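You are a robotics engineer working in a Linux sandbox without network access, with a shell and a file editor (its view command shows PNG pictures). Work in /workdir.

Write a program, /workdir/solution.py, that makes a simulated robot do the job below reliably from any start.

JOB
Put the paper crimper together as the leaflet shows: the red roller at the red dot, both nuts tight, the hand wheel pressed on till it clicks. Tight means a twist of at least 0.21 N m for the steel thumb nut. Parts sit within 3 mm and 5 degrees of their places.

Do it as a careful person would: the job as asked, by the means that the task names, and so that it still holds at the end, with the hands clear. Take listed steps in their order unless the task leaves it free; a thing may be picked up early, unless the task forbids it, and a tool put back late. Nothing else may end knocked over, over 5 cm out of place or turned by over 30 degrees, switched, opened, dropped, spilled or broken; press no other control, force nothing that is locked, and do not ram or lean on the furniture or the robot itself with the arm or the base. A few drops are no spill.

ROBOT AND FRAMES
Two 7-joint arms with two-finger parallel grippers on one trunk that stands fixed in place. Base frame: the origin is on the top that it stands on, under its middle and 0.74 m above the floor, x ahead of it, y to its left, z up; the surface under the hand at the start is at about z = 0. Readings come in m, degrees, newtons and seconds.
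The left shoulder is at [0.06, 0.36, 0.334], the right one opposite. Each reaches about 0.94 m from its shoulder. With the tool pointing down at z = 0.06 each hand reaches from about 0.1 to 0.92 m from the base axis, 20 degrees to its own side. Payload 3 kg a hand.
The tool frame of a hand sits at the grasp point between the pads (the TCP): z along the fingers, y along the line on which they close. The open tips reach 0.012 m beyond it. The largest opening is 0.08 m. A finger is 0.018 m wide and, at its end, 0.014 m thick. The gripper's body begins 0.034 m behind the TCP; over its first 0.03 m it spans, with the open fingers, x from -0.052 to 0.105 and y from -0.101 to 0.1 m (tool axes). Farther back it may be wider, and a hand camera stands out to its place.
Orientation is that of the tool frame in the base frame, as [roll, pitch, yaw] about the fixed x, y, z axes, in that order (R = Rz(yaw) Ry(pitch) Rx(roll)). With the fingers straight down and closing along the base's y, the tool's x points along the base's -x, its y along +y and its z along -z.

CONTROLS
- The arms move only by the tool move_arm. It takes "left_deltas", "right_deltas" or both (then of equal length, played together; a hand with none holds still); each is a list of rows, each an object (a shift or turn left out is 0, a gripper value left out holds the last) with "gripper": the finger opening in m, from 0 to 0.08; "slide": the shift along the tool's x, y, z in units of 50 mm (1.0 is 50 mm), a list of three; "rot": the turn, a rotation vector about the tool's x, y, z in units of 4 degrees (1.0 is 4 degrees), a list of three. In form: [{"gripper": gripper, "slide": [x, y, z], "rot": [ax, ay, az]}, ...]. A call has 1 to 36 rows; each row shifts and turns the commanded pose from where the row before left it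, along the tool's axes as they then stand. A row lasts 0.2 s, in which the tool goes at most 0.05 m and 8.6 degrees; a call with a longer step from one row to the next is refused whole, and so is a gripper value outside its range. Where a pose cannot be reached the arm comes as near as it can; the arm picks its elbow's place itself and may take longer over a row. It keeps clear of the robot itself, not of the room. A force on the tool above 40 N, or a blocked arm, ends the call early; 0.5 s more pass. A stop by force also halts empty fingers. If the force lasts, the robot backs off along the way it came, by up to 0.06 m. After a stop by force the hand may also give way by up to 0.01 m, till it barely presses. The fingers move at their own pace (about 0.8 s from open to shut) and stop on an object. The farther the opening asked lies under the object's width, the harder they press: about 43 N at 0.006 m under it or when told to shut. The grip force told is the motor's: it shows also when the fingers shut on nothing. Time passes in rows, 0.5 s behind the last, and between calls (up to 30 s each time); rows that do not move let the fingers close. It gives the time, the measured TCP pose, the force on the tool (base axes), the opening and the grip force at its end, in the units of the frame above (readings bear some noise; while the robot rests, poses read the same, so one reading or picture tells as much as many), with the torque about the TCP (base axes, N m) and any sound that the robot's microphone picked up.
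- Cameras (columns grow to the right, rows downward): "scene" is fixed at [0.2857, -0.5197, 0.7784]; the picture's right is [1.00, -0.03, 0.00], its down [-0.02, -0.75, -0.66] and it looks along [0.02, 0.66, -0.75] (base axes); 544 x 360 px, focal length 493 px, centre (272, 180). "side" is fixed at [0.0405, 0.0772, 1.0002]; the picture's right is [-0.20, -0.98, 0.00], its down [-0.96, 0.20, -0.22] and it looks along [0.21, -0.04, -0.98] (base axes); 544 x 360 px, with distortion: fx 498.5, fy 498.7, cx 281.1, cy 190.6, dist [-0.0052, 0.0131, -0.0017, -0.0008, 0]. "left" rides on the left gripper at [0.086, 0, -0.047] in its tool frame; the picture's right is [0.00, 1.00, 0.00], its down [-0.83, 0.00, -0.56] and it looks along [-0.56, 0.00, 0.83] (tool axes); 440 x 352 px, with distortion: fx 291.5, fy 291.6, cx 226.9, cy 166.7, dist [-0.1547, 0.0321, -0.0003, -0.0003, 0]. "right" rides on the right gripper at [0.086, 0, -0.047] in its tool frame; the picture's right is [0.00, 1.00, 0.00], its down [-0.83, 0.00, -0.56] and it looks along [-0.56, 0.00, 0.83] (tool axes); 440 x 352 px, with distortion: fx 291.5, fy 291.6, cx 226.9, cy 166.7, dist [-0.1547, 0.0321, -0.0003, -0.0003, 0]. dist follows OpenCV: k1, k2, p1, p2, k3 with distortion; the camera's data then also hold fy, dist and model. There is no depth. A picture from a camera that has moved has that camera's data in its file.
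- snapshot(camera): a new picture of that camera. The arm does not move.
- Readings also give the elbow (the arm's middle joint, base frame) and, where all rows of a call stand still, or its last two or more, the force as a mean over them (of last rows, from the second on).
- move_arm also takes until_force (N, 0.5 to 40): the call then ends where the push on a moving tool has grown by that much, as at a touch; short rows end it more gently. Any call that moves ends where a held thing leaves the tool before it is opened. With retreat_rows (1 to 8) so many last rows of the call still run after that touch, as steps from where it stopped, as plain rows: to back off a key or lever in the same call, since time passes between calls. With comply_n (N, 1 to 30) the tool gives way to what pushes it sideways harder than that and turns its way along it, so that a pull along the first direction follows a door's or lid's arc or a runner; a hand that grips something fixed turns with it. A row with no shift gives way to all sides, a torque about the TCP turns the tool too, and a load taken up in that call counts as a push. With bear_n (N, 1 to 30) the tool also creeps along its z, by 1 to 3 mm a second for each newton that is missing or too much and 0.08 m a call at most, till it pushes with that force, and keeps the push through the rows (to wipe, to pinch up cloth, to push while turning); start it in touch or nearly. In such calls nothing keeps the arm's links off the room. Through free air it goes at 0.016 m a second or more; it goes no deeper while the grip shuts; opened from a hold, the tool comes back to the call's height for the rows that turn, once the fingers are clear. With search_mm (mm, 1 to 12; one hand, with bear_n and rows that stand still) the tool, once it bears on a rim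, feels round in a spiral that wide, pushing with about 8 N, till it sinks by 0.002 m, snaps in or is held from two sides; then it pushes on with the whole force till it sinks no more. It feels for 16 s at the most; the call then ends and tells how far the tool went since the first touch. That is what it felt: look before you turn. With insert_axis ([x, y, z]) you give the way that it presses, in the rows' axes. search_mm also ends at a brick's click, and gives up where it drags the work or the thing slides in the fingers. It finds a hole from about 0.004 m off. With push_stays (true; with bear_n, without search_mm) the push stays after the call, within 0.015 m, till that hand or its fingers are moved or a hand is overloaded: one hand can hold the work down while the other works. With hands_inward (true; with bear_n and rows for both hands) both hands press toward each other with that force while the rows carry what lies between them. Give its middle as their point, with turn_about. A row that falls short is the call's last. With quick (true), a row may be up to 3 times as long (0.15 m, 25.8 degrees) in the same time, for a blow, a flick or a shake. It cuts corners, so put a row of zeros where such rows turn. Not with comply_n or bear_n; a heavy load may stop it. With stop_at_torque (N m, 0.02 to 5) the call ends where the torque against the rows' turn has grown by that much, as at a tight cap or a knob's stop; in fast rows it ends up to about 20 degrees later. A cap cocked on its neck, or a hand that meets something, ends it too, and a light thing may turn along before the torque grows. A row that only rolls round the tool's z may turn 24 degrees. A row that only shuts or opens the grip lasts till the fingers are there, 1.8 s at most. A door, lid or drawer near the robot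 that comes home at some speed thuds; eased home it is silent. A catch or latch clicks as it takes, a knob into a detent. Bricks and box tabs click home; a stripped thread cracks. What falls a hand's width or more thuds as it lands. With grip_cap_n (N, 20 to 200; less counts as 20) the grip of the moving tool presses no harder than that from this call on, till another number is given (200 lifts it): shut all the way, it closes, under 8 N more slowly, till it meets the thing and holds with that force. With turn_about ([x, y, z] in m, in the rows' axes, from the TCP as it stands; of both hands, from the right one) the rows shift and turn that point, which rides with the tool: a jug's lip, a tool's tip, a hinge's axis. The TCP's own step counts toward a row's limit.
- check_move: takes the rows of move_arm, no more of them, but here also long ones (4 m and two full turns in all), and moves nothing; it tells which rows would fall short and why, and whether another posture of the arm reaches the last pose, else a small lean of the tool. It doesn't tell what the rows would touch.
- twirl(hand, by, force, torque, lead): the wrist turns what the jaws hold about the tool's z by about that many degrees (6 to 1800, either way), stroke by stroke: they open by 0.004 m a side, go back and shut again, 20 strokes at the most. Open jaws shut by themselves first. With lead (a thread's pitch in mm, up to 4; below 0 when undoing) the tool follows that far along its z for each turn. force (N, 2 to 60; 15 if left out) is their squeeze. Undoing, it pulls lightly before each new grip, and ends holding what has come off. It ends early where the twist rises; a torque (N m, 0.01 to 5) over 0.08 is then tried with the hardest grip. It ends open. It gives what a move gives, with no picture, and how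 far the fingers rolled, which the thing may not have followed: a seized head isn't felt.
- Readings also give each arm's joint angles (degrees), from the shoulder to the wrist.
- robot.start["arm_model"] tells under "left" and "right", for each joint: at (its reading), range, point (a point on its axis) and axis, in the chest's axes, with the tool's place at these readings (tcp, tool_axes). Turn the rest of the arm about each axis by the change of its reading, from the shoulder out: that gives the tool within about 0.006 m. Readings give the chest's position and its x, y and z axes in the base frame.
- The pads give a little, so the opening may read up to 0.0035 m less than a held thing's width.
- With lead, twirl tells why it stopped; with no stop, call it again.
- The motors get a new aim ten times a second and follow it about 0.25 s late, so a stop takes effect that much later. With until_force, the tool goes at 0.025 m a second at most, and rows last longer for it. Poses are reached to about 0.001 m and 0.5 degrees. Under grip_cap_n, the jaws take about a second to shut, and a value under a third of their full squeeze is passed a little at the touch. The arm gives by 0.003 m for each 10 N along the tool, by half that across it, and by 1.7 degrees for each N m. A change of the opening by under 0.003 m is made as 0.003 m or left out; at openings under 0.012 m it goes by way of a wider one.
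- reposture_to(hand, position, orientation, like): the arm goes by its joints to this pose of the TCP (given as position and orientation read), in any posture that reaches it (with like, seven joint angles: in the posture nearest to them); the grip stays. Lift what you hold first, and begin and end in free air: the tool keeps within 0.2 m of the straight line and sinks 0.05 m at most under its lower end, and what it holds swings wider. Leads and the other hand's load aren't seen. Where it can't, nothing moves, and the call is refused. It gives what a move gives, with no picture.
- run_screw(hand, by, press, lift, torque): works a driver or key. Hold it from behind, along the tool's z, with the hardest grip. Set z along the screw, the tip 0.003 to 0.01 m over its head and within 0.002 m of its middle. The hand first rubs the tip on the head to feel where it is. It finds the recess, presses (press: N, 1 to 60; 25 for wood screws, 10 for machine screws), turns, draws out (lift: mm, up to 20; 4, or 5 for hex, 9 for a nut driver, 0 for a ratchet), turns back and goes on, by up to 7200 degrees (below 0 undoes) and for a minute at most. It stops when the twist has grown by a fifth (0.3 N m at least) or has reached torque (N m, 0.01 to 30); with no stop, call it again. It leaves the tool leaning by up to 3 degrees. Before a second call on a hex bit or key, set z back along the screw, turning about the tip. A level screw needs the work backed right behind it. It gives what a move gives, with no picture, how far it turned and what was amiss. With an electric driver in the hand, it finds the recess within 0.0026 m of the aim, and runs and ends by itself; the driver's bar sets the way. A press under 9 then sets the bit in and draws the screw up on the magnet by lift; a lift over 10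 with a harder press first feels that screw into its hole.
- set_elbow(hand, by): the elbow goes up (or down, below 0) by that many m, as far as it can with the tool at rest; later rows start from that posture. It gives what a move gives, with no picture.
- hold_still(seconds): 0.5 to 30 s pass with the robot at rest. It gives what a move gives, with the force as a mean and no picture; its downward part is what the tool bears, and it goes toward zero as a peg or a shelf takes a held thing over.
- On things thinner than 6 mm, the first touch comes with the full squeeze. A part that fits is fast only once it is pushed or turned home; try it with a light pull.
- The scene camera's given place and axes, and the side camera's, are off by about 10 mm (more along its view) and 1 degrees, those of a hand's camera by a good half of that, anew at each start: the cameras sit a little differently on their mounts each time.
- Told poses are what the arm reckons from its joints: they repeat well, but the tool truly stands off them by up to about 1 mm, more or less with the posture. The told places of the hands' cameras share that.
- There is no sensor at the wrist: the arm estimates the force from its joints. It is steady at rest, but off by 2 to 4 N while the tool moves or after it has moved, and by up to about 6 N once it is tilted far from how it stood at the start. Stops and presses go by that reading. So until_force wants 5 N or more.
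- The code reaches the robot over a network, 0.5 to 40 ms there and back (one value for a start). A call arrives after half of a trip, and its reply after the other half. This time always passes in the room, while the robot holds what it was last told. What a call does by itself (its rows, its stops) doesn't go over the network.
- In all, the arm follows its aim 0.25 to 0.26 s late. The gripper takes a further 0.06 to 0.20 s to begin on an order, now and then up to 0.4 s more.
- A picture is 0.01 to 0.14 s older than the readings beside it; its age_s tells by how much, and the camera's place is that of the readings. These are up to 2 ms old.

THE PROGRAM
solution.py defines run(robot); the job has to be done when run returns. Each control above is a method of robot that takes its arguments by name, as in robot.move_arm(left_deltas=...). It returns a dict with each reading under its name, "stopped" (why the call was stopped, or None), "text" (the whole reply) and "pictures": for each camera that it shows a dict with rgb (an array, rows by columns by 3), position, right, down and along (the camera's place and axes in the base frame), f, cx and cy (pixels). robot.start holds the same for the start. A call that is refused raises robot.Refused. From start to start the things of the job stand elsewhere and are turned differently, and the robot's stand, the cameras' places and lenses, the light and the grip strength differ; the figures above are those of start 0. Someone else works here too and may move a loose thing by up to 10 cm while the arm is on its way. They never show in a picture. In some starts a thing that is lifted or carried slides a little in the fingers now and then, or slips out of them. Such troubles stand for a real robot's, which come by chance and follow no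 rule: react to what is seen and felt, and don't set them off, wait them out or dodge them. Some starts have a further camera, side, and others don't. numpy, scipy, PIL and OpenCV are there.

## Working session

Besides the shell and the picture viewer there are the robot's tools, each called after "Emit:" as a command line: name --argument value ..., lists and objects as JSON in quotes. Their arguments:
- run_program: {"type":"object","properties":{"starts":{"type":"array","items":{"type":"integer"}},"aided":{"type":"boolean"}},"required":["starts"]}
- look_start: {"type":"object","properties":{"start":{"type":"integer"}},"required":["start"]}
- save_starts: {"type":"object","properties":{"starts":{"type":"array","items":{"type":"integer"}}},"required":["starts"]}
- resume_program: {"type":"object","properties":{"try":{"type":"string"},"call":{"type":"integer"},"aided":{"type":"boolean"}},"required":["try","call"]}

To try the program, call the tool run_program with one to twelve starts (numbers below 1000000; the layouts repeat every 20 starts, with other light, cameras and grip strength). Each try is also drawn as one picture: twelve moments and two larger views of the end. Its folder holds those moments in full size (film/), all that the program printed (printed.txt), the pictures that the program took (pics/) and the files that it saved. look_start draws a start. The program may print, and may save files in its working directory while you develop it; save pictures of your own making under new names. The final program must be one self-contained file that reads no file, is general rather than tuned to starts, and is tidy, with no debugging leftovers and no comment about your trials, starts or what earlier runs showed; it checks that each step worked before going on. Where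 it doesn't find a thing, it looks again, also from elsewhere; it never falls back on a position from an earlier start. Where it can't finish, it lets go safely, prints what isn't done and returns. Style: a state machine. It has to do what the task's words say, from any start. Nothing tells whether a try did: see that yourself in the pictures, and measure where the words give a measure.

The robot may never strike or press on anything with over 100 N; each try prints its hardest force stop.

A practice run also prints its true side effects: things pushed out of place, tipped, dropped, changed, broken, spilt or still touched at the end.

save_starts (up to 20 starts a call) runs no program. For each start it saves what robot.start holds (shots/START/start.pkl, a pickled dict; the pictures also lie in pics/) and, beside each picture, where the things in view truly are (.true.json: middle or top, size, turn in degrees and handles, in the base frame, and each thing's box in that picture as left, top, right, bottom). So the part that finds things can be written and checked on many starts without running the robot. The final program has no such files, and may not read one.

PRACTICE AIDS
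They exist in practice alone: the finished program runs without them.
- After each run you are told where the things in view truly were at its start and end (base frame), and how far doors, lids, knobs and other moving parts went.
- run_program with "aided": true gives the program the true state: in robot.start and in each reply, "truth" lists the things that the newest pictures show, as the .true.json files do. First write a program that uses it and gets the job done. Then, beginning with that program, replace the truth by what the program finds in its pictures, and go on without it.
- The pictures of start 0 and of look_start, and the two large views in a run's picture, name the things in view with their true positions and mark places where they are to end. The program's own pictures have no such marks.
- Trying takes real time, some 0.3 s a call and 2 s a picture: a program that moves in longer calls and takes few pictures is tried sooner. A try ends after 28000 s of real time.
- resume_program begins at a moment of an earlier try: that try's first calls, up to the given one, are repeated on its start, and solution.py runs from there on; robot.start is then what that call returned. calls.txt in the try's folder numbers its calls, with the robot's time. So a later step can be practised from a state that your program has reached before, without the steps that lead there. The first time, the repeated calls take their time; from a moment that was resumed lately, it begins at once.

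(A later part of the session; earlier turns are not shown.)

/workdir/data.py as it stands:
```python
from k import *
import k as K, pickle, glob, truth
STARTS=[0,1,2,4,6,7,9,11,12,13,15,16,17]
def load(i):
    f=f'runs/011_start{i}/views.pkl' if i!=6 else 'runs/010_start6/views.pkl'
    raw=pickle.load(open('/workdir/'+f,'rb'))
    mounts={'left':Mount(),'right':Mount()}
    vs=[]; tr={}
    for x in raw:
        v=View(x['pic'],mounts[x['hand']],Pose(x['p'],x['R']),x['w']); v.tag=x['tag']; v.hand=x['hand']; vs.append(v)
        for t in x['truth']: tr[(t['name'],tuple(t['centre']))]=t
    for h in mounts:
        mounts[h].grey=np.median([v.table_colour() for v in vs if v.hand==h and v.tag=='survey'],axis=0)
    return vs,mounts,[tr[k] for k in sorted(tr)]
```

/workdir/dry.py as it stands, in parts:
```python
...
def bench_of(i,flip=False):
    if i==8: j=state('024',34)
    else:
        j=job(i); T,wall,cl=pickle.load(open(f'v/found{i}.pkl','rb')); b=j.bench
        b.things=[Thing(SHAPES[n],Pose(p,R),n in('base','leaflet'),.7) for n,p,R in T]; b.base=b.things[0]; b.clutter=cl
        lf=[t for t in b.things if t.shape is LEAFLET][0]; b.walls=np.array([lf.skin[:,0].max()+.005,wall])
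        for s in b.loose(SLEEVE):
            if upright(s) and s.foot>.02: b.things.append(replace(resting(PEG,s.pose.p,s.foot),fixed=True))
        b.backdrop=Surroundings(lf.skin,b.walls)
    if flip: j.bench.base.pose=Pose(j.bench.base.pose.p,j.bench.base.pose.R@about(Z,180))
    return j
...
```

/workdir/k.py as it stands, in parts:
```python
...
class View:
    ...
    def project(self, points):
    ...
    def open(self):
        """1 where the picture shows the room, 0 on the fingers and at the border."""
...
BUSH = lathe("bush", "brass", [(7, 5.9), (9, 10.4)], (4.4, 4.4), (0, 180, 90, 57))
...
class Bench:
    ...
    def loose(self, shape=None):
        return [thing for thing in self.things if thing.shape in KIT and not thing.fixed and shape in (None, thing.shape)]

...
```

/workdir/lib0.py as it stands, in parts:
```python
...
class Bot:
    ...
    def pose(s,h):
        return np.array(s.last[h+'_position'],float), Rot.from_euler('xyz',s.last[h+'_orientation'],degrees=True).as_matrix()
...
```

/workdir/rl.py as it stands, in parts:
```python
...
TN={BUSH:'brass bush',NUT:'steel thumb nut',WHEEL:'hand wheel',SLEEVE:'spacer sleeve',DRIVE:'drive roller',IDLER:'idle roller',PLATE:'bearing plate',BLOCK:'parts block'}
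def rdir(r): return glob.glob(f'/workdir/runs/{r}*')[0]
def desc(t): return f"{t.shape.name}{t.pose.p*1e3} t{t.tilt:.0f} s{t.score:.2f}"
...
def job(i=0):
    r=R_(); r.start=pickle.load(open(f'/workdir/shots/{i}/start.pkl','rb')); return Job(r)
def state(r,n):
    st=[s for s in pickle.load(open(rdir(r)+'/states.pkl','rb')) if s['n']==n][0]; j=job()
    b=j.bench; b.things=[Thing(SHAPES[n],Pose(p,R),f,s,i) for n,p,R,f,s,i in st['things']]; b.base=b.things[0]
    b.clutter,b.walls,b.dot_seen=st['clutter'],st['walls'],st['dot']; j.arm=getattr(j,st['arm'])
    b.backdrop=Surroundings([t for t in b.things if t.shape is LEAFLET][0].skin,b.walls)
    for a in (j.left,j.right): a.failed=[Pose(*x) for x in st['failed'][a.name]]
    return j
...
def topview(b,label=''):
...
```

Emit:
run_program --starts '[3,5,10,14,18,19]' --aided true

```text
start 3: the program ran to its end; ended at 40 s after 34 calls; force stops 0; side effects: none; picture: runs/025_start3/film.png
truly, at the start (base frame, m): brass bush middle [0.275, 0.255, 0.008], turned -58.0 degrees; brass bush middle [0.472, 0.151, 0.008], turned 93.0 degrees; spacer sleeve middle [0.491, 0.42, 0.066], turned -98.0 degrees; idle roller middle [0.428, 0.267, 0.055], turned 3.0 degrees; brass bush middle [0.414, 0.144, 0.026], turned 54.0 degrees; brass bush middle [0.439, 0.189, 0.026], turned -82.0 degrees; spacer sleeve middle [0.491, -0.101, 0.066], turned -82.0 degrees; drive roller middle [0.472, 0.082, 0.062], turned -95.0 degrees; bearing plate middle [0.227, 0.289, 0.005], turned 80.0 degrees; steel thumb nut middle [0.349, 0.387, 0.009], turned -178.0 degrees; steel thumb nut middle [0.251, -0.007, 0.009], turned -79.0 degrees; hand wheel middle [0.499, 0.253, 0.014], turned -10.0 degrees; paper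 crimper leaflet middle [0.646, 0.189, 0.133], turned -89.0 degrees; parts block middle [0.456, 0.394, 0.022], turned -98.0 degrees; parts block middle [0.456, -0.075, 0.022], turned -82.0 degrees
truly, at the end (base frame, m): brass bush middle [0.275, 0.255, 0.008], turned -58.0 degrees; brass bush middle [0.472, 0.151, 0.008], turned 93.0 degrees; spacer sleeve middle [0.491, 0.42, 0.066], turned -98.0 degrees; idle roller middle [0.428, 0.267, 0.055], turned 3.0 degrees; brass bush middle [0.414, 0.144, 0.026], turned 54.0 degrees; brass bush middle [0.439, 0.189, 0.026], turned -82.0 degrees; spacer sleeve middle [0.491, -0.101, 0.066], turned -82.0 degrees; drive roller middle [0.472, 0.082, 0.062], turned -95.0 degrees; bearing plate middle [0.227, 0.289, 0.005], turned 80.0 degrees; steel thumb nut middle [0.349, 0.387, 0.009], turned -178.0 degrees; steel thumb nut middle [0.251, -0.007, 0.009], turned -79.0 degrees; hand wheel middle [0.499, 0.253, 0.014], turned -10.0 degrees; paper crimper leaflet middle [0.646, 0.189, 0.133], turned -89.0 degrees; parts block middle [0.456, -0.075, 0.022], turned -82.0 degrees; parts block middle [0.456, 0.394, 0.022], turned -98.0 degrees; heart tile middle [0.378, -0.183, 0.013], turned -86.0 degrees

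start 5: the program ran to its end; ended at 39 s after 34 calls; force stops 0; side effects: none; picture: runs/025_start5/film.png
truly, at the start (base frame, m): brass bush middle [0.242, 0.1, 0.008], turned 8.0 degrees; spacer sleeve middle [0.399, 0.297, 0.066], turned -88.0 degrees; idle roller middle [0.454, 0.146, 0.055], turned -38.0 degrees; brass bush middle [0.487, -0.241, 0.008], turned -168.0 degrees; brass bush middle [0.321, -0.085, 0.008], turned -56.0 degrees; spacer sleeve middle [0.479, -0.166, 0.066], turned -90.0 degrees; drive roller middle [0.508, -0.056, 0.062], turned 149.0 degrees; bearing plate middle [0.184, 0.052, 0.005], turned -31.0 degrees; steel thumb nut middle [0.301, 0.097, 0.009], turned 110.0 degrees; steel thumb nut middle [0.299, 0.04, 0.009], turned 94.0 degrees; hand wheel middle [0.478, 0.019, 0.014], turned -26.0 degrees; paper crimper leaflet middle [0.642, 0.127, 0.133], turned -89.0 degrees; parts block middle [0.37, 0.265, 0.022], turned -88.0 degrees; brass thumb nut middle [0.508, -0.33, 0.009], turned 90.0 degrees; parts block middle [0.448, -0.135, 0.022], turned -90.0 degrees; letter s tile middle [0.443, -0.34, 0.013], turned -93.0 degrees
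truly, at the end (base frame, m): brass bush middle [0.242, 0.1, 0.008], turned 8.0 degrees; brass bush middle [0.322, 0.333, 0.008], turned 40.0 degrees; spacer sleeve middle [0.399, 0.297, 0.066], turned -88.0 degrees; idle roller middle [0.454, 0.146, 0.055], turned -38.0 degrees; brass bush middle [0.487, -0.241, 0.008], turned -168.0 degrees; brass bush middle [0.321, -0.085, 0.008], turned -56.0 degrees; spacer sleeve middle [0.479, -0.166, 0.066], turned -90.0 degrees; drive roller middle [0.508, -0.056, 0.062], turned 149.0 degrees; bearing plate middle [0.184, 0.052, 0.005], turned -31.0 degrees; steel thumb nut middle [0.301, 0.097, 0.009], turned 110.0 degrees; steel thumb nut middle [0.299, 0.04, 0.009], turned 94.0 degrees; hand wheel middle [0.478, 0.019, 0.014], turned -26.0 degrees; parts block middle [0.37, 0.265, 0.022], turned -88.0 degrees; paper crimper leaflet middle [0.642, 0.127, 0.133], turned -89.0 degrees; parts block middle [0.448, -0.135, 0.022], turned -90.0 degrees

start 10: the program ran to its end; ended at 38 s after 34 calls; force stops 0; side effects: none; picture: runs/025_start10/film.png
truly, at the start (base frame, m): brass bush middle [0.317, -0.052, 0.008], turned -26.0 degrees; brass bush middle [0.304, 0.081, 0.008], turned 54.0 degrees; spacer sleeve middle [0.436, 0.327, 0.066], turned -87.0 degrees; idle roller middle [0.402, 0.13, 0.055], turned -94.0 degrees; brass bush middle [0.485, -0.215, 0.008], turned -177.0 degrees; brass bush middle [0.227, -0.125, 0.008], turned -26.0 degrees; spacer sleeve middle [0.45, -0.134, 0.066], turned -75.0 degrees; drive roller middle [0.453, 0.007, 0.062], turned 157.0 degrees; bearing plate middle [0.245, 0.256, 0.005], turned 123.0 degrees; steel thumb nut middle [0.194, 0.053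, 0.009], turned -84.0 degrees; steel thumb nut middle [0.147, -0.002, 0.009], turned -179.0 degrees; hand wheel middle [0.447, 0.07, 0.014], turned 92.0 degrees; paper crimper leaflet middle [0.601, 0.087, 0.133], turned -90.0 degrees; parts block middle [0.407, 0.294, 0.022], turned -87.0 degrees; parts block middle [0.412, -0.112, 0.022], turned -75.0 degrees; brass thumb nut middle [0.458, -0.33, 0.009], turned 90.0 degrees
truly, at the end (base frame, m): brass bush middle [0.317, -0.052, 0.008], turned -26.0 degrees; brass bush middle [0.304, 0.081, 0.008], turned 54.0 degrees; spacer sleeve middle [0.436, 0.327, 0.066], turned -87.0 degrees; idle roller middle [0.402, 0.13, 0.055], turned -94.0 degrees; brass bush middle [0.485, -0.215, 0.008], turned -177.0 degrees; brass bush middle [0.227, -0.125, 0.008], turned -26.0 degrees; spacer sleeve middle [0.45, -0.134, 0.066], turned -75.0 degrees; drive roller middle [0.453, 0.007, 0.062], turned 157.0 degrees; bearing plate middle [0.245, 0.256, 0.005], turned 123.0 degrees; steel thumb nut middle [0.194, 0.053, 0.009], turned -84.0 degrees; steel thumb nut middle [0.147, -0.002, 0.009], turned -179.0 degrees; hand wheel middle [0.447, 0.07, 0.014], turned 92.0 degrees; paper crimper leaflet middle [0.601, 0.087, 0.133], turned -90.0 degrees; parts block middle [0.407, 0.294, 0.022], turned -87.0 degrees; parts block middle [0.412, -0.112, 0.022], turned -75.0 degrees

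start 14: the program ran to its end; ended at 39 s after 34 calls; force stops 0; side effects: none; picture: runs/025_start14/film.png
truly, at the start (base frame, m): brass bush middle [0.349, 0.028, 0.008], turned -68.0 degrees; brass bush middle [0.377, 0.371, 0.008], turned -18.0 degrees; spacer sleeve middle [0.479, 0.316, 0.066], turned -90.0 degrees; idle roller middle [0.509, 0.147, 0.055], turned 12.0 degrees; brass bush middle [0.425, 0.052, 0.026], turned 97.0 degrees; brass bush middle [0.263, -0.054, 0.008], turned -56.0 degrees; spacer sleeve middle [0.485, -0.129, 0.066], turned -60.0 degrees; drive roller middle [0.494, 0.008, 0.062], turned 102.0 degrees; bearing plate middle [0.234, 0.1, 0.005], turned -141.0 degrees; steel thumb nut middle [0.282, 0.304, 0.009], turned 78.0 degrees; steel thumb nut middle [0.225, -0.07, 0.009], turned -57.0 degrees; hand wheel middle [0.494, 0.067, 0.014], turned 90.0 degrees; parts block middle [0.448, 0.285, 0.022], turned -90.0 degrees; paper crimper leaflet middle [0.642, 0.087, 0.133], turned -90.0 degrees; brass thumb nut middle [0.508, -0.33, 0.009], turned 90.0 degrees; parts block middle [0.443, -0.118, 0.022], turned -60.0 degrees
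truly, at the end (base frame, m): brass bush middle [0.349, 0.028, 0.008], turned -68.0 degrees; brass bush middle [0.377, 0.371, 0.008], turned -18.0 degrees; spacer sleeve middle [0.479, 0.316, 0.066], turned -90.0 degrees; idle roller middle [0.509, 0.147, 0.055], turned 12.0 degrees; brass bush middle [0.425, 0.052, 0.026], turned 97.0 degrees; brass bush middle [0.263, -0.054, 0.008], turned -56.0 degrees; spacer sleeve middle [0.485, -0.129, 0.066], turned -60.0 degrees; drive roller middle [0.494, 0.008, 0.062], turned 102.0 degrees; bearing plate middle [0.234, 0.1, 0.005], turned -141.0 degrees; steel thumb nut middle [0.282, 0.304, 0.009], turned 78.0 degrees; steel thumb nut middle [0.225, -0.07, 0.009], turned -57.0 degrees; hand wheel middle [0.494, 0.067, 0.014], turned 90.0 degrees; paper crimper leaflet middle [0.642, 0.087, 0.133], turned -90.0 degrees; parts block middle [0.448, 0.285, 0.022], turned -90.0 degrees; parts block middle [0.443, -0.118, 0.022], turned -60.0 degrees

start 18: the program ran to its end; ended at 38 s after 34 calls; force stops 0; side effects: none; picture: runs/025_start18/film.png
truly, at the start (base frame, m): brass bush middle [0.289, 0.275, 0.008], turned -116.0 degrees; brass bush middle [0.497, 0.214, 0.008], turned 10.0 degrees; spacer sleeve middle [0.483, 0.342, 0.066], turned -87.0 degrees; idle roller middle [0.414, 0.206, 0.055], turned 110.0 degrees; brass bush middle [0.365, 0.02, 0.008], turned -20.0 degrees; brass bush middle [0.382, -0.036, 0.008], turned 86.0 degrees; spacer sleeve middle [0.471, -0.19, 0.066], turned -99.0 degrees; drive roller middle [0.44, -0.014, 0.062], turned -60.0 degrees; bearing plate middle [0.281, 0.126, 0.005], turned -76.0 degrees; steel thumb nut middle [0.344, 0.249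, 0.009], turned -143.0 degrees; steel thumb nut middle [0.337, -0.056, 0.009], turned 22.0 degrees; hand wheel middle [0.48, 0.077, 0.014], turned -93.0 degrees; paper crimper leaflet middle [0.643, 0.111, 0.133], turned -88.0 degrees; parts block middle [0.445, -0.155, 0.022], turned -99.0 degrees; heart tile middle [0.378, -0.283, 0.013], turned -86.0 degrees; brass thumb nut middle [0.508, -0.33, 0.009], turned 90.0 degrees
truly, at the end (base frame, m): brass bush middle [0.289, 0.275, 0.008], turned -116.0 degrees; brass bush middle [0.497, 0.214, 0.008], turned 10.0 degrees; spacer sleeve middle [0.483, 0.342, 0.066], turned -87.0 degrees; idle roller middle [0.414, 0.206, 0.055], turned 110.0 degrees; brass bush middle [0.365, 0.02, 0.008], turned -20.0 degrees; brass bush middle [0.382, -0.036, 0.008], turned 86.0 degrees; spacer sleeve middle [0.471, -0.19, 0.066], turned -99.0 degrees; drive roller middle [0.44, -0.014, 0.062], turned -60.0 degrees; bearing plate middle [0.281, 0.126, 0.005], turned -76.0 degrees; steel thumb nut middle [0.344, 0.249, 0.009], turned -143.0 degrees; steel thumb nut middle [0.337, -0.056, 0.009], turned 22.0 degrees; hand wheel middle [0.48, 0.077, 0.014], turned -93.0 degrees; paper crimper leaflet middle [0.643, 0.111, 0.133], turned -88.0 degrees; parts block middle [0.453, 0.31, 0.022], turned -87.0 degrees; parts block middle [0.445, -0.155, 0.022], turned -99.0 degrees

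start 19: the program ran to its end; ended at 39 s after 34 calls; force stops 0; side effects: none; picture: runs/025_start19/film.png
truly, at the start (base frame, m): brass bush middle [0.343, 0.305, 0.008], turned 116.0 degrees; brass bush middle [0.49, 0.234, 0.008], turned -4.0 degrees; spacer sleeve middle [0.486, 0.368, 0.066], turned -92.0 degrees; idle roller middle [0.458, 0.155, 0.055], turned 126.0 degrees; brass bush middle [0.356, 0.079, 0.008], turned 156.0 degrees; brass bush middle [0.31, 0.21, 0.008], turned -175.0 degrees; spacer sleeve middle [0.473, -0.107, 0.066], turned -94.0 degrees; drive roller middle [0.317, -0.023, 0.015], turned -94.0 degrees; bearing plate middle [0.247, 0.086, 0.005], turned -95.0 degrees; steel thumb nut middle [0.293, 0.256, 0.009], turned -106.0 degrees; steel thumb nut middle [0.26, -0.083, 0.009], turned 52.0 degrees; hand wheel middle [0.486, 0.031, 0.014], turned 77.0 degrees; paper crimper leaflet middle [0.639, 0.09, 0.133], turned -88.0 degrees; parts block middle [0.454, 0.338, 0.022], turned -92.0 degrees; parts block middle [0.444, -0.074, 0.022], turned -94.0 degrees
truly, at the end (base frame, m): brass bush middle [0.343, 0.305, 0.008], turned 116.0 degrees; brass bush middle [0.49, 0.234, 0.008], turned -4.0 degrees; spacer sleeve middle [0.486, 0.368, 0.066], turned -92.0 degrees; idle roller middle [0.458, 0.155, 0.055], turned 126.0 degrees; brass bush middle [0.356, 0.079, 0.008], turned 156.0 degrees; brass bush middle [0.31, 0.21, 0.008], turned -175.0 degrees; spacer sleeve middle [0.473, -0.107, 0.066], turned -94.0 degrees; drive roller middle [0.317, -0.023, 0.015], turned -94.0 degrees; bearing plate middle [0.247, 0.086, 0.005], turned -95.0 degrees; steel thumb nut middle [0.293, 0.256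, 0.009], turned -106.0 degrees; steel thumb nut middle [0.26, -0.083, 0.009], turned 52.0 degrees; hand wheel middle [0.486, 0.031, 0.014], turned 77.0 degrees; paper crimper leaflet middle [0.639, 0.09, 0.133], turned -88.0 degrees; parts block middle [0.444, -0.074, 0.022], turned -94.0 degrees; parts block middle [0.454, 0.338, 0.022], turned -92.0 degrees
```

```bash
cd /workdir; python - <<'E'
s=open('dry.py').read()
s=s.replace("    else:\n        j=job(i)","    elif i in (3,5,10,14,18,19): j=state(f'025_start{i}',34)\n    else:\n        j=job(i)")
open('dry.py','w').write(s)
s=open('rl.py').read()
s=s.replace("def rdir(r): return glob.glob(f'/workdir/runs/{r}*')[0]","def rdir(r): return sorted(glob.glob(f'/workdir/runs/{r}*'))[0]")
open('rl.py','w').write(s)
E
for i in 3 5 10 14 18 19; do grep walls runs/025_start$i/log.txt | sed 's/ t0 / /g; s/\[ *[-0-9. ]*\]//g' | cut -c1-330; done
cat > t13.py <<'E'
from dry import *
ims=[cv2.resize(topview(bench_of(i).bench,str(i)),None,fx=.7,fy=.7,interpolation=cv2.INTER_AREA) for i in (3,5,10,14,18,19,1,2,4,13,15,17)]
cv2.imwrite('v/m.png',np.vstack([np.hstack(ims[k:k+3]) for k in range(0,12,3)]))
b=bench_of(12).bench; c=b.clutter; c=c[(c[:,1]<-.25)&(c[:,0]>.3)]; print(c.min(0)*1e3,c.max(0)*1e3); print([desc(t) for t in b.loose(BUSH)],[t.pose.axis for t in b.loose(BUSH)])
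import data
vs,m,tr=data.load(12); v=min([v for v in vs],key=lambda v:np.linalg.norm(v.project(np.array([.386,-.22,.01]))-[220,150])); cv2.imwrite('v/m2.png',cv2.resize(v.rgb[...,::-1],None,fx=2,fy=2))
print([(t['name'],t['centre'],t['size']) for t in tr if t['centre'][1]<-.22])
E
python t13.py
```

```text
[117s c34]   walls  dot True base  90.1 plate s0.00; red roller s0.66; sleeve s0.84; sleeve s0.75; hand wheel s0.53; idle roller s0.57; bush s0.76; bush s0.75; bush s0.74; bush s0.73; nut s0.65; nut s0.59
[99s c34]   walls  dot True base  90.0 plate s0.00; red roller s0.65; sleeve s0.85; sleeve s0.78; hand wheel s0.58; idle roller s0.50; bush s0.72; bush s0.72; bush s0.70; bush s0.61; nut s0.67; nut s0.65
[104s c34]   walls  dot True base  90.0 plate s0.00; red roller s0.65; sleeve s0.86; sleeve s0.80; hand wheel s0.56; idle roller s0.51; bush s0.75; bush s0.73; bush s0.73; bush s0.71; nut s0.60; nut s0.59
[108s c34]   walls  dot True base  90.0 plate s0.00; red roller s0.69; sleeve s0.83; sleeve s0.82; hand wheel s0.55; idle roller s0.52; bush s0.76; bush s0.76; bush s0.75; bush s0.75; nut s0.67; nut s0.61
[119s c34]   walls  dot True base  89.9 plate s0.00; red roller s0.59; sleeve s0.81; sleeve s0.71; hand wheel s0.50; idle roller s0.44; bush s0.65; bush s0.65; bush s0.65; bush s0.55; nut s0.62; nut s0.56
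[109s c34]   walls  dot True base  89.9 plate s0.00; red roller t90 s0.44; sleeve s0.86; sleeve s0.86; hand wheel s0.57; idle roller s0.57; bush s0.74; bush s0.74; bush s0.74; bush s0.72; nut s0.67; nut s0.61
[ 360. -300.   15.] [ 390.  -262.5   57. ]
['bush[ 309.9 -109.1    8. ] t0 s0.70', 'bush[283.4 294.    8. ] t0 s0.70', 'bush[360.2 276.1   8. ] t0 s0.70', 'bush[ 386.6 -203.6    9.3] t57 s0.70'] [array([0., 0., 1.]), array([0., 0., 1.]), array([0., 0., 1.]), array([-0.2,  0.8,  0.5])]
[('heart tile', [0.378, -0.283, 0.013], [0.018, 0.027, 0.026]), ('letter g tile', [0.288, -0.425, 0.013], [0.018, 0.027, 0.026]), ('letter n tile', [0.378, -0.34, 0.013], [0.018, 0.027, 0.026]), ('letter s tile', [0.443, -0.34, 0.013], [0.018, 0.027, 0.026])][ WARN:0@1.423] global loadsave.cpp:1063 imwrite_ Unsupported depth image for selected encoder is fallbacked to CV_8U.
```

View /workdir/v/m.png

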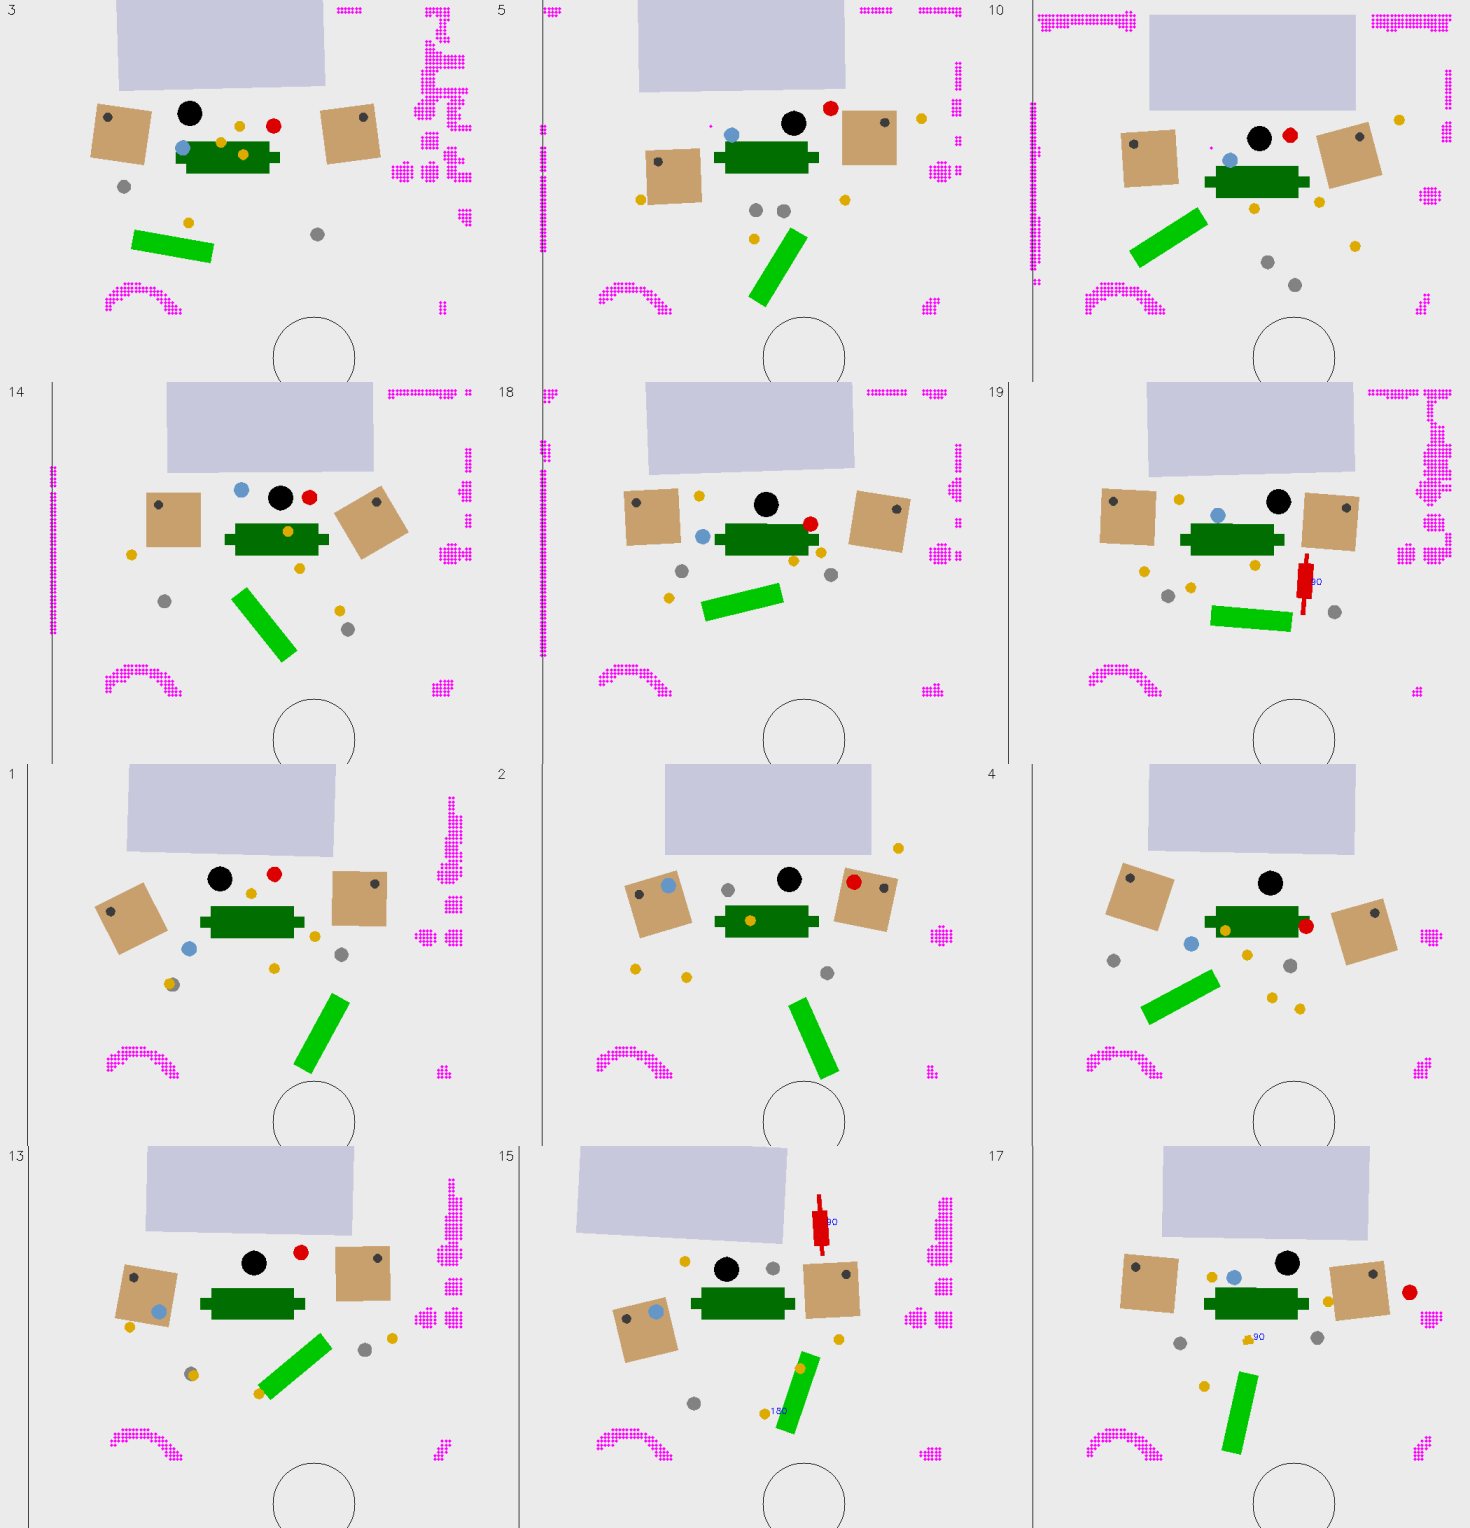

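View /workdir/v/m2.png

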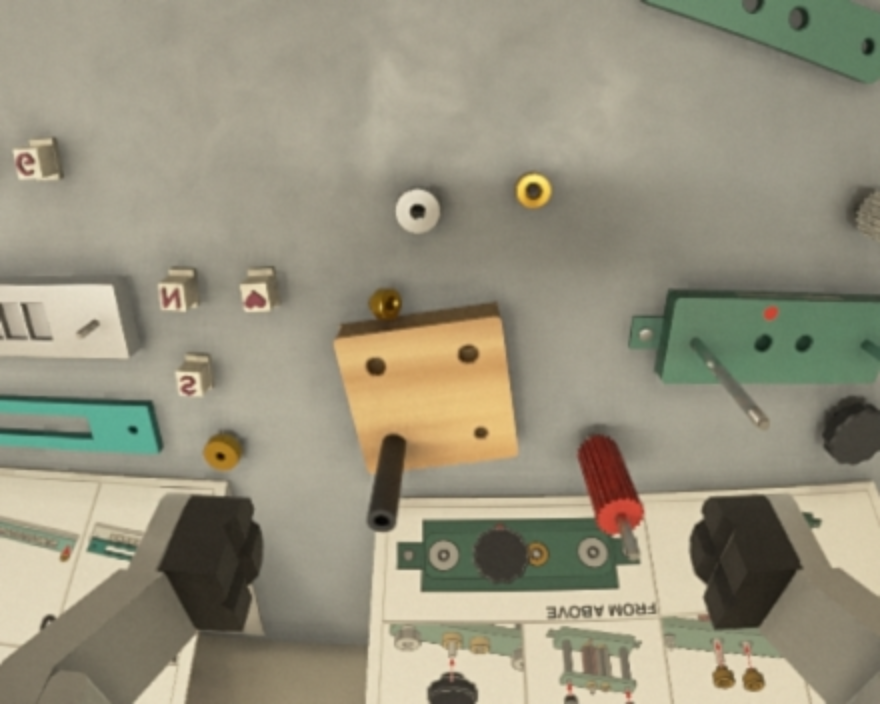

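```bash
cd /workdir; grep -n -B6 -A3 "held thing left" runs/024_start8/log.txt | cut -c1-170 | head -70; grep -c "\] grasp" runs/024_start8/log.txt; grep "slid" runs/024_start8/log.txt | cut -c1-80
```

```text
304-[6681s c297]      move_ l [463.4 101.8  31.5] w35.0 F [0.4, 0.3, 1.9]    
305-[6682s c298]      move_ l [464.2 102.5  17. ] w35.0 F [0.1, 0.5, 0.1] {'until_force': 10}   
306-[6682s c299]      move_ l [463.8 102.4  15.7] w20.1 F [0.1, -0.6, 0.8]    
307-[6683s c300]      move_ l [463.9 102.3  40.8] w20.1 F [-0.7, 0.3, -1.7]    
308-[6683s c300] carry
309-[6684s c301]      move_ l [463.8 103.  191.7] w20.1 F [0.0, -0.2, 0.3]    
310:[6685s c302]      repos l [453.7  92.3 192.2] w0.0 F [-1.0, 1.2, 0.2]  stopped (left hand): the held thing left the tool; the commanded pose is now the measured one t
311:[6685s c302]   SETBACK the left arm was stopped on its way (stopped (left hand): the held thing left the tool; the commanded pose is now the measured one)
312-[6685s c302] recover
313-[6685s c302] survey
314-[6686s c303]      repos l [339.5 359.9 315.2] w0.0 F [0.4, 0.0, 0.1]    
--
341-[6745s c341] grasp
342-[6745s c342]      move_ r [225.2 118.8  24.6] w54.1 F [0.4, 0.0, -0.2]    
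343-[6746s c343]      move_ r [224.2 119.3  13.8] w54.1 F [-0.5, -0.3, -0.3] {'until_force': 10}   
344-[6747s c344]      move_ r [225.3 119.1  13.7] w39.9 F [-0.8, -0.7, -0.8]    
345-[6748s c345]      move_ r [224.8 119.4  37.9] w39.9 F [1.0, 1.7, -2.5]    
346-[6748s c345] carry
347:[6749s c346]      move_ r [225.  119.8 127.5] w0.0 F [0.6, -0.4, 0.2]  row 3 (right hand): the held thing left the tool; the commanded pose is now the measured one  
348:[6749s c346]   SETBACK the right hand did not arrive (stopped in row 3 (right hand): the held thing left the tool; the commanded pose is now the measured one)
349-[6749s c346] recover
350-[6749s c347]      move_ r [225.1 119.8 127.9] w53.7 F [1.2, -0.5, 0.0]    
351-[6750s c348]      move_ r [225.  119.3 167.3] w53.7 F [-0.2, -0.2, -1.4]    
--
371-[6798s c374]      move_ r [225.5 122.3  57.7] w53.7 F [-0.1, 1.6, -0.6]    
372-[6798s c375]   err [-0.7 -0.7  0. ]
373-[6798s c375] grasp
374-[6799s c376]      move_ r [225.6 121.5  25.3] w53.7 F [-0.1, 0.1, -0.7]    
375-[6799s c377]      move_ r [225.9 121.2  13.5] w53.7 F [1.6, 0.0, -0.8] {'until_force': 10}   
376-[6801s c378]      move_ r [225.8 121.3  13.6] w39.9 F [1.3, -0.2, -0.4]    
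377:[6802s c379]      move_ r [225.4 120.8  37.1] w29.9 F [0.5, 0.1, -0.3]  row 7 (right hand): the held thing left the tool; the commanded pose is now the measured one  
378:[6802s c379]   SETBACK the right hand did not arrive (stopped in row 7 (right hand): the held thing left the tool; the commanded pose is now the measured one)
379-[6802s c379] recover
380-[6802s c380]      move_ r [225.4 120.7  37. ] w53.9 F [0.5, 0.0, -0.3]    
381-[6803s c381]      move_ r [225.5 120.6  77.2] w53.9 F [0.6, -0.7, -1.1]    
--
927-[8942s c942]      move_ r [301.3  -5.   60.1] w34.3 F [0.3, 0.1, -0.4]    
928-[8943s c943]   err [-0.  -0.5  0. ]
929-[8943s c943] grasp
930-[8943s c944]      move_ r [299.6  -4.6  31.3] w34.3 F [-0.4, 0.9, 0.6]    
931-[8944s c945]      move_ r [299.8  -4.5  14.3] w34.3 F [0.8, 0.5, 0.9] {'until_force': 10}   
932-[8944s c946]      move_ r [299.8  -4.5  14.3] w20.1 F [0.8, 0.5, 0.9]    
933:[8944s c947]      move_ r [299.7  -4.8  38.8] w0.0 F [0.2, 0.1, -0.2]  row 7 (right hand): the held thing left the tool; the commanded pose is now the measured one  
934:[8944s c947]   SETBACK the right hand did not arrive (stopped in row 7 (right hand): the held thing left the tool; the commanded pose is now the measured one)
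935-[8944s c947] recover
936-[8945s c948]      move_ r [299.7  -4.8  38.7] w35.0 F [0.2, 0.1, -0.2]    
937-[8945s c949]      move_ r [299.1  -4.7  78.4] w35.0 F [1.9, 0.4, 0.7]    
27
[3705s c167]   slid [-0.4 -0.4  3.9] tilt 1 0.2
[4430s c194]   slid [ 0.5 -0.5 -0.4] tilt 1 0.5
[4456s c215]   slid [-0.3  0.  -0.1] tilt 0 0.2
[4484s c239]   slid [-1.2  0.3  0.2] tilt 0 0.1
[6005s c260]   slid [-0.   0.  -0.4] tilt 0 0.1
[6602s c282]   slid [-0.9 -0.2 -0.3] tilt 0 0.3
[6844s c415]   slid [ 0.2 -0.5 -0.4] tilt 0 0.1
[7580s c438]   slid [-0.7  0.3  1.1] tilt 1 0.2
[7725s c474]   slid [-0.1  0.6  0.4] tilt 180 179.7
[7829s c508]   slid [-0.4  0.4 -0. ] tilt 180 180.0
[7937s c542]   slid [ 0.2 -0.2 -0.3] tilt 179 179.8
[8018s c576]   slid [ 0.  -0.5  0.2] tilt 180 179.9
[8114s c610]   slid [ 0.5 -0.1 -0.1] tilt 180 179.9
[8208s c644]   slid [-0.6 -0.3 -0.2] tilt 180 179.8
[8301s c678]   slid [0.2 0.  0.1] tilt 180 179.9
[8383s c712]   slid [-0.2 -0.1  0.2] tilt 180 179.9
[8456s c746]   slid [ 0.4  0.3 -0.4] tilt 180 179.8
[8530s c780]   slid [-0.4  0.3  0.4] tilt 180 179.8
[8611s c814]   slid [-0.  -0.1 -0.3] tilt 180 179.7
[8690s c848]   slid [-0.4  0.6 -0.5] tilt 180 179.7
[8771s c882]   slid [0.2 0.2 0.8] tilt 180 179.9
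[8852s c916]   slid [-0.4  0.1 -0.1] tilt 180 180.0
[9178s c998]   slid [ 0.5 -0.  -0.4] tilt 180 179.9
```

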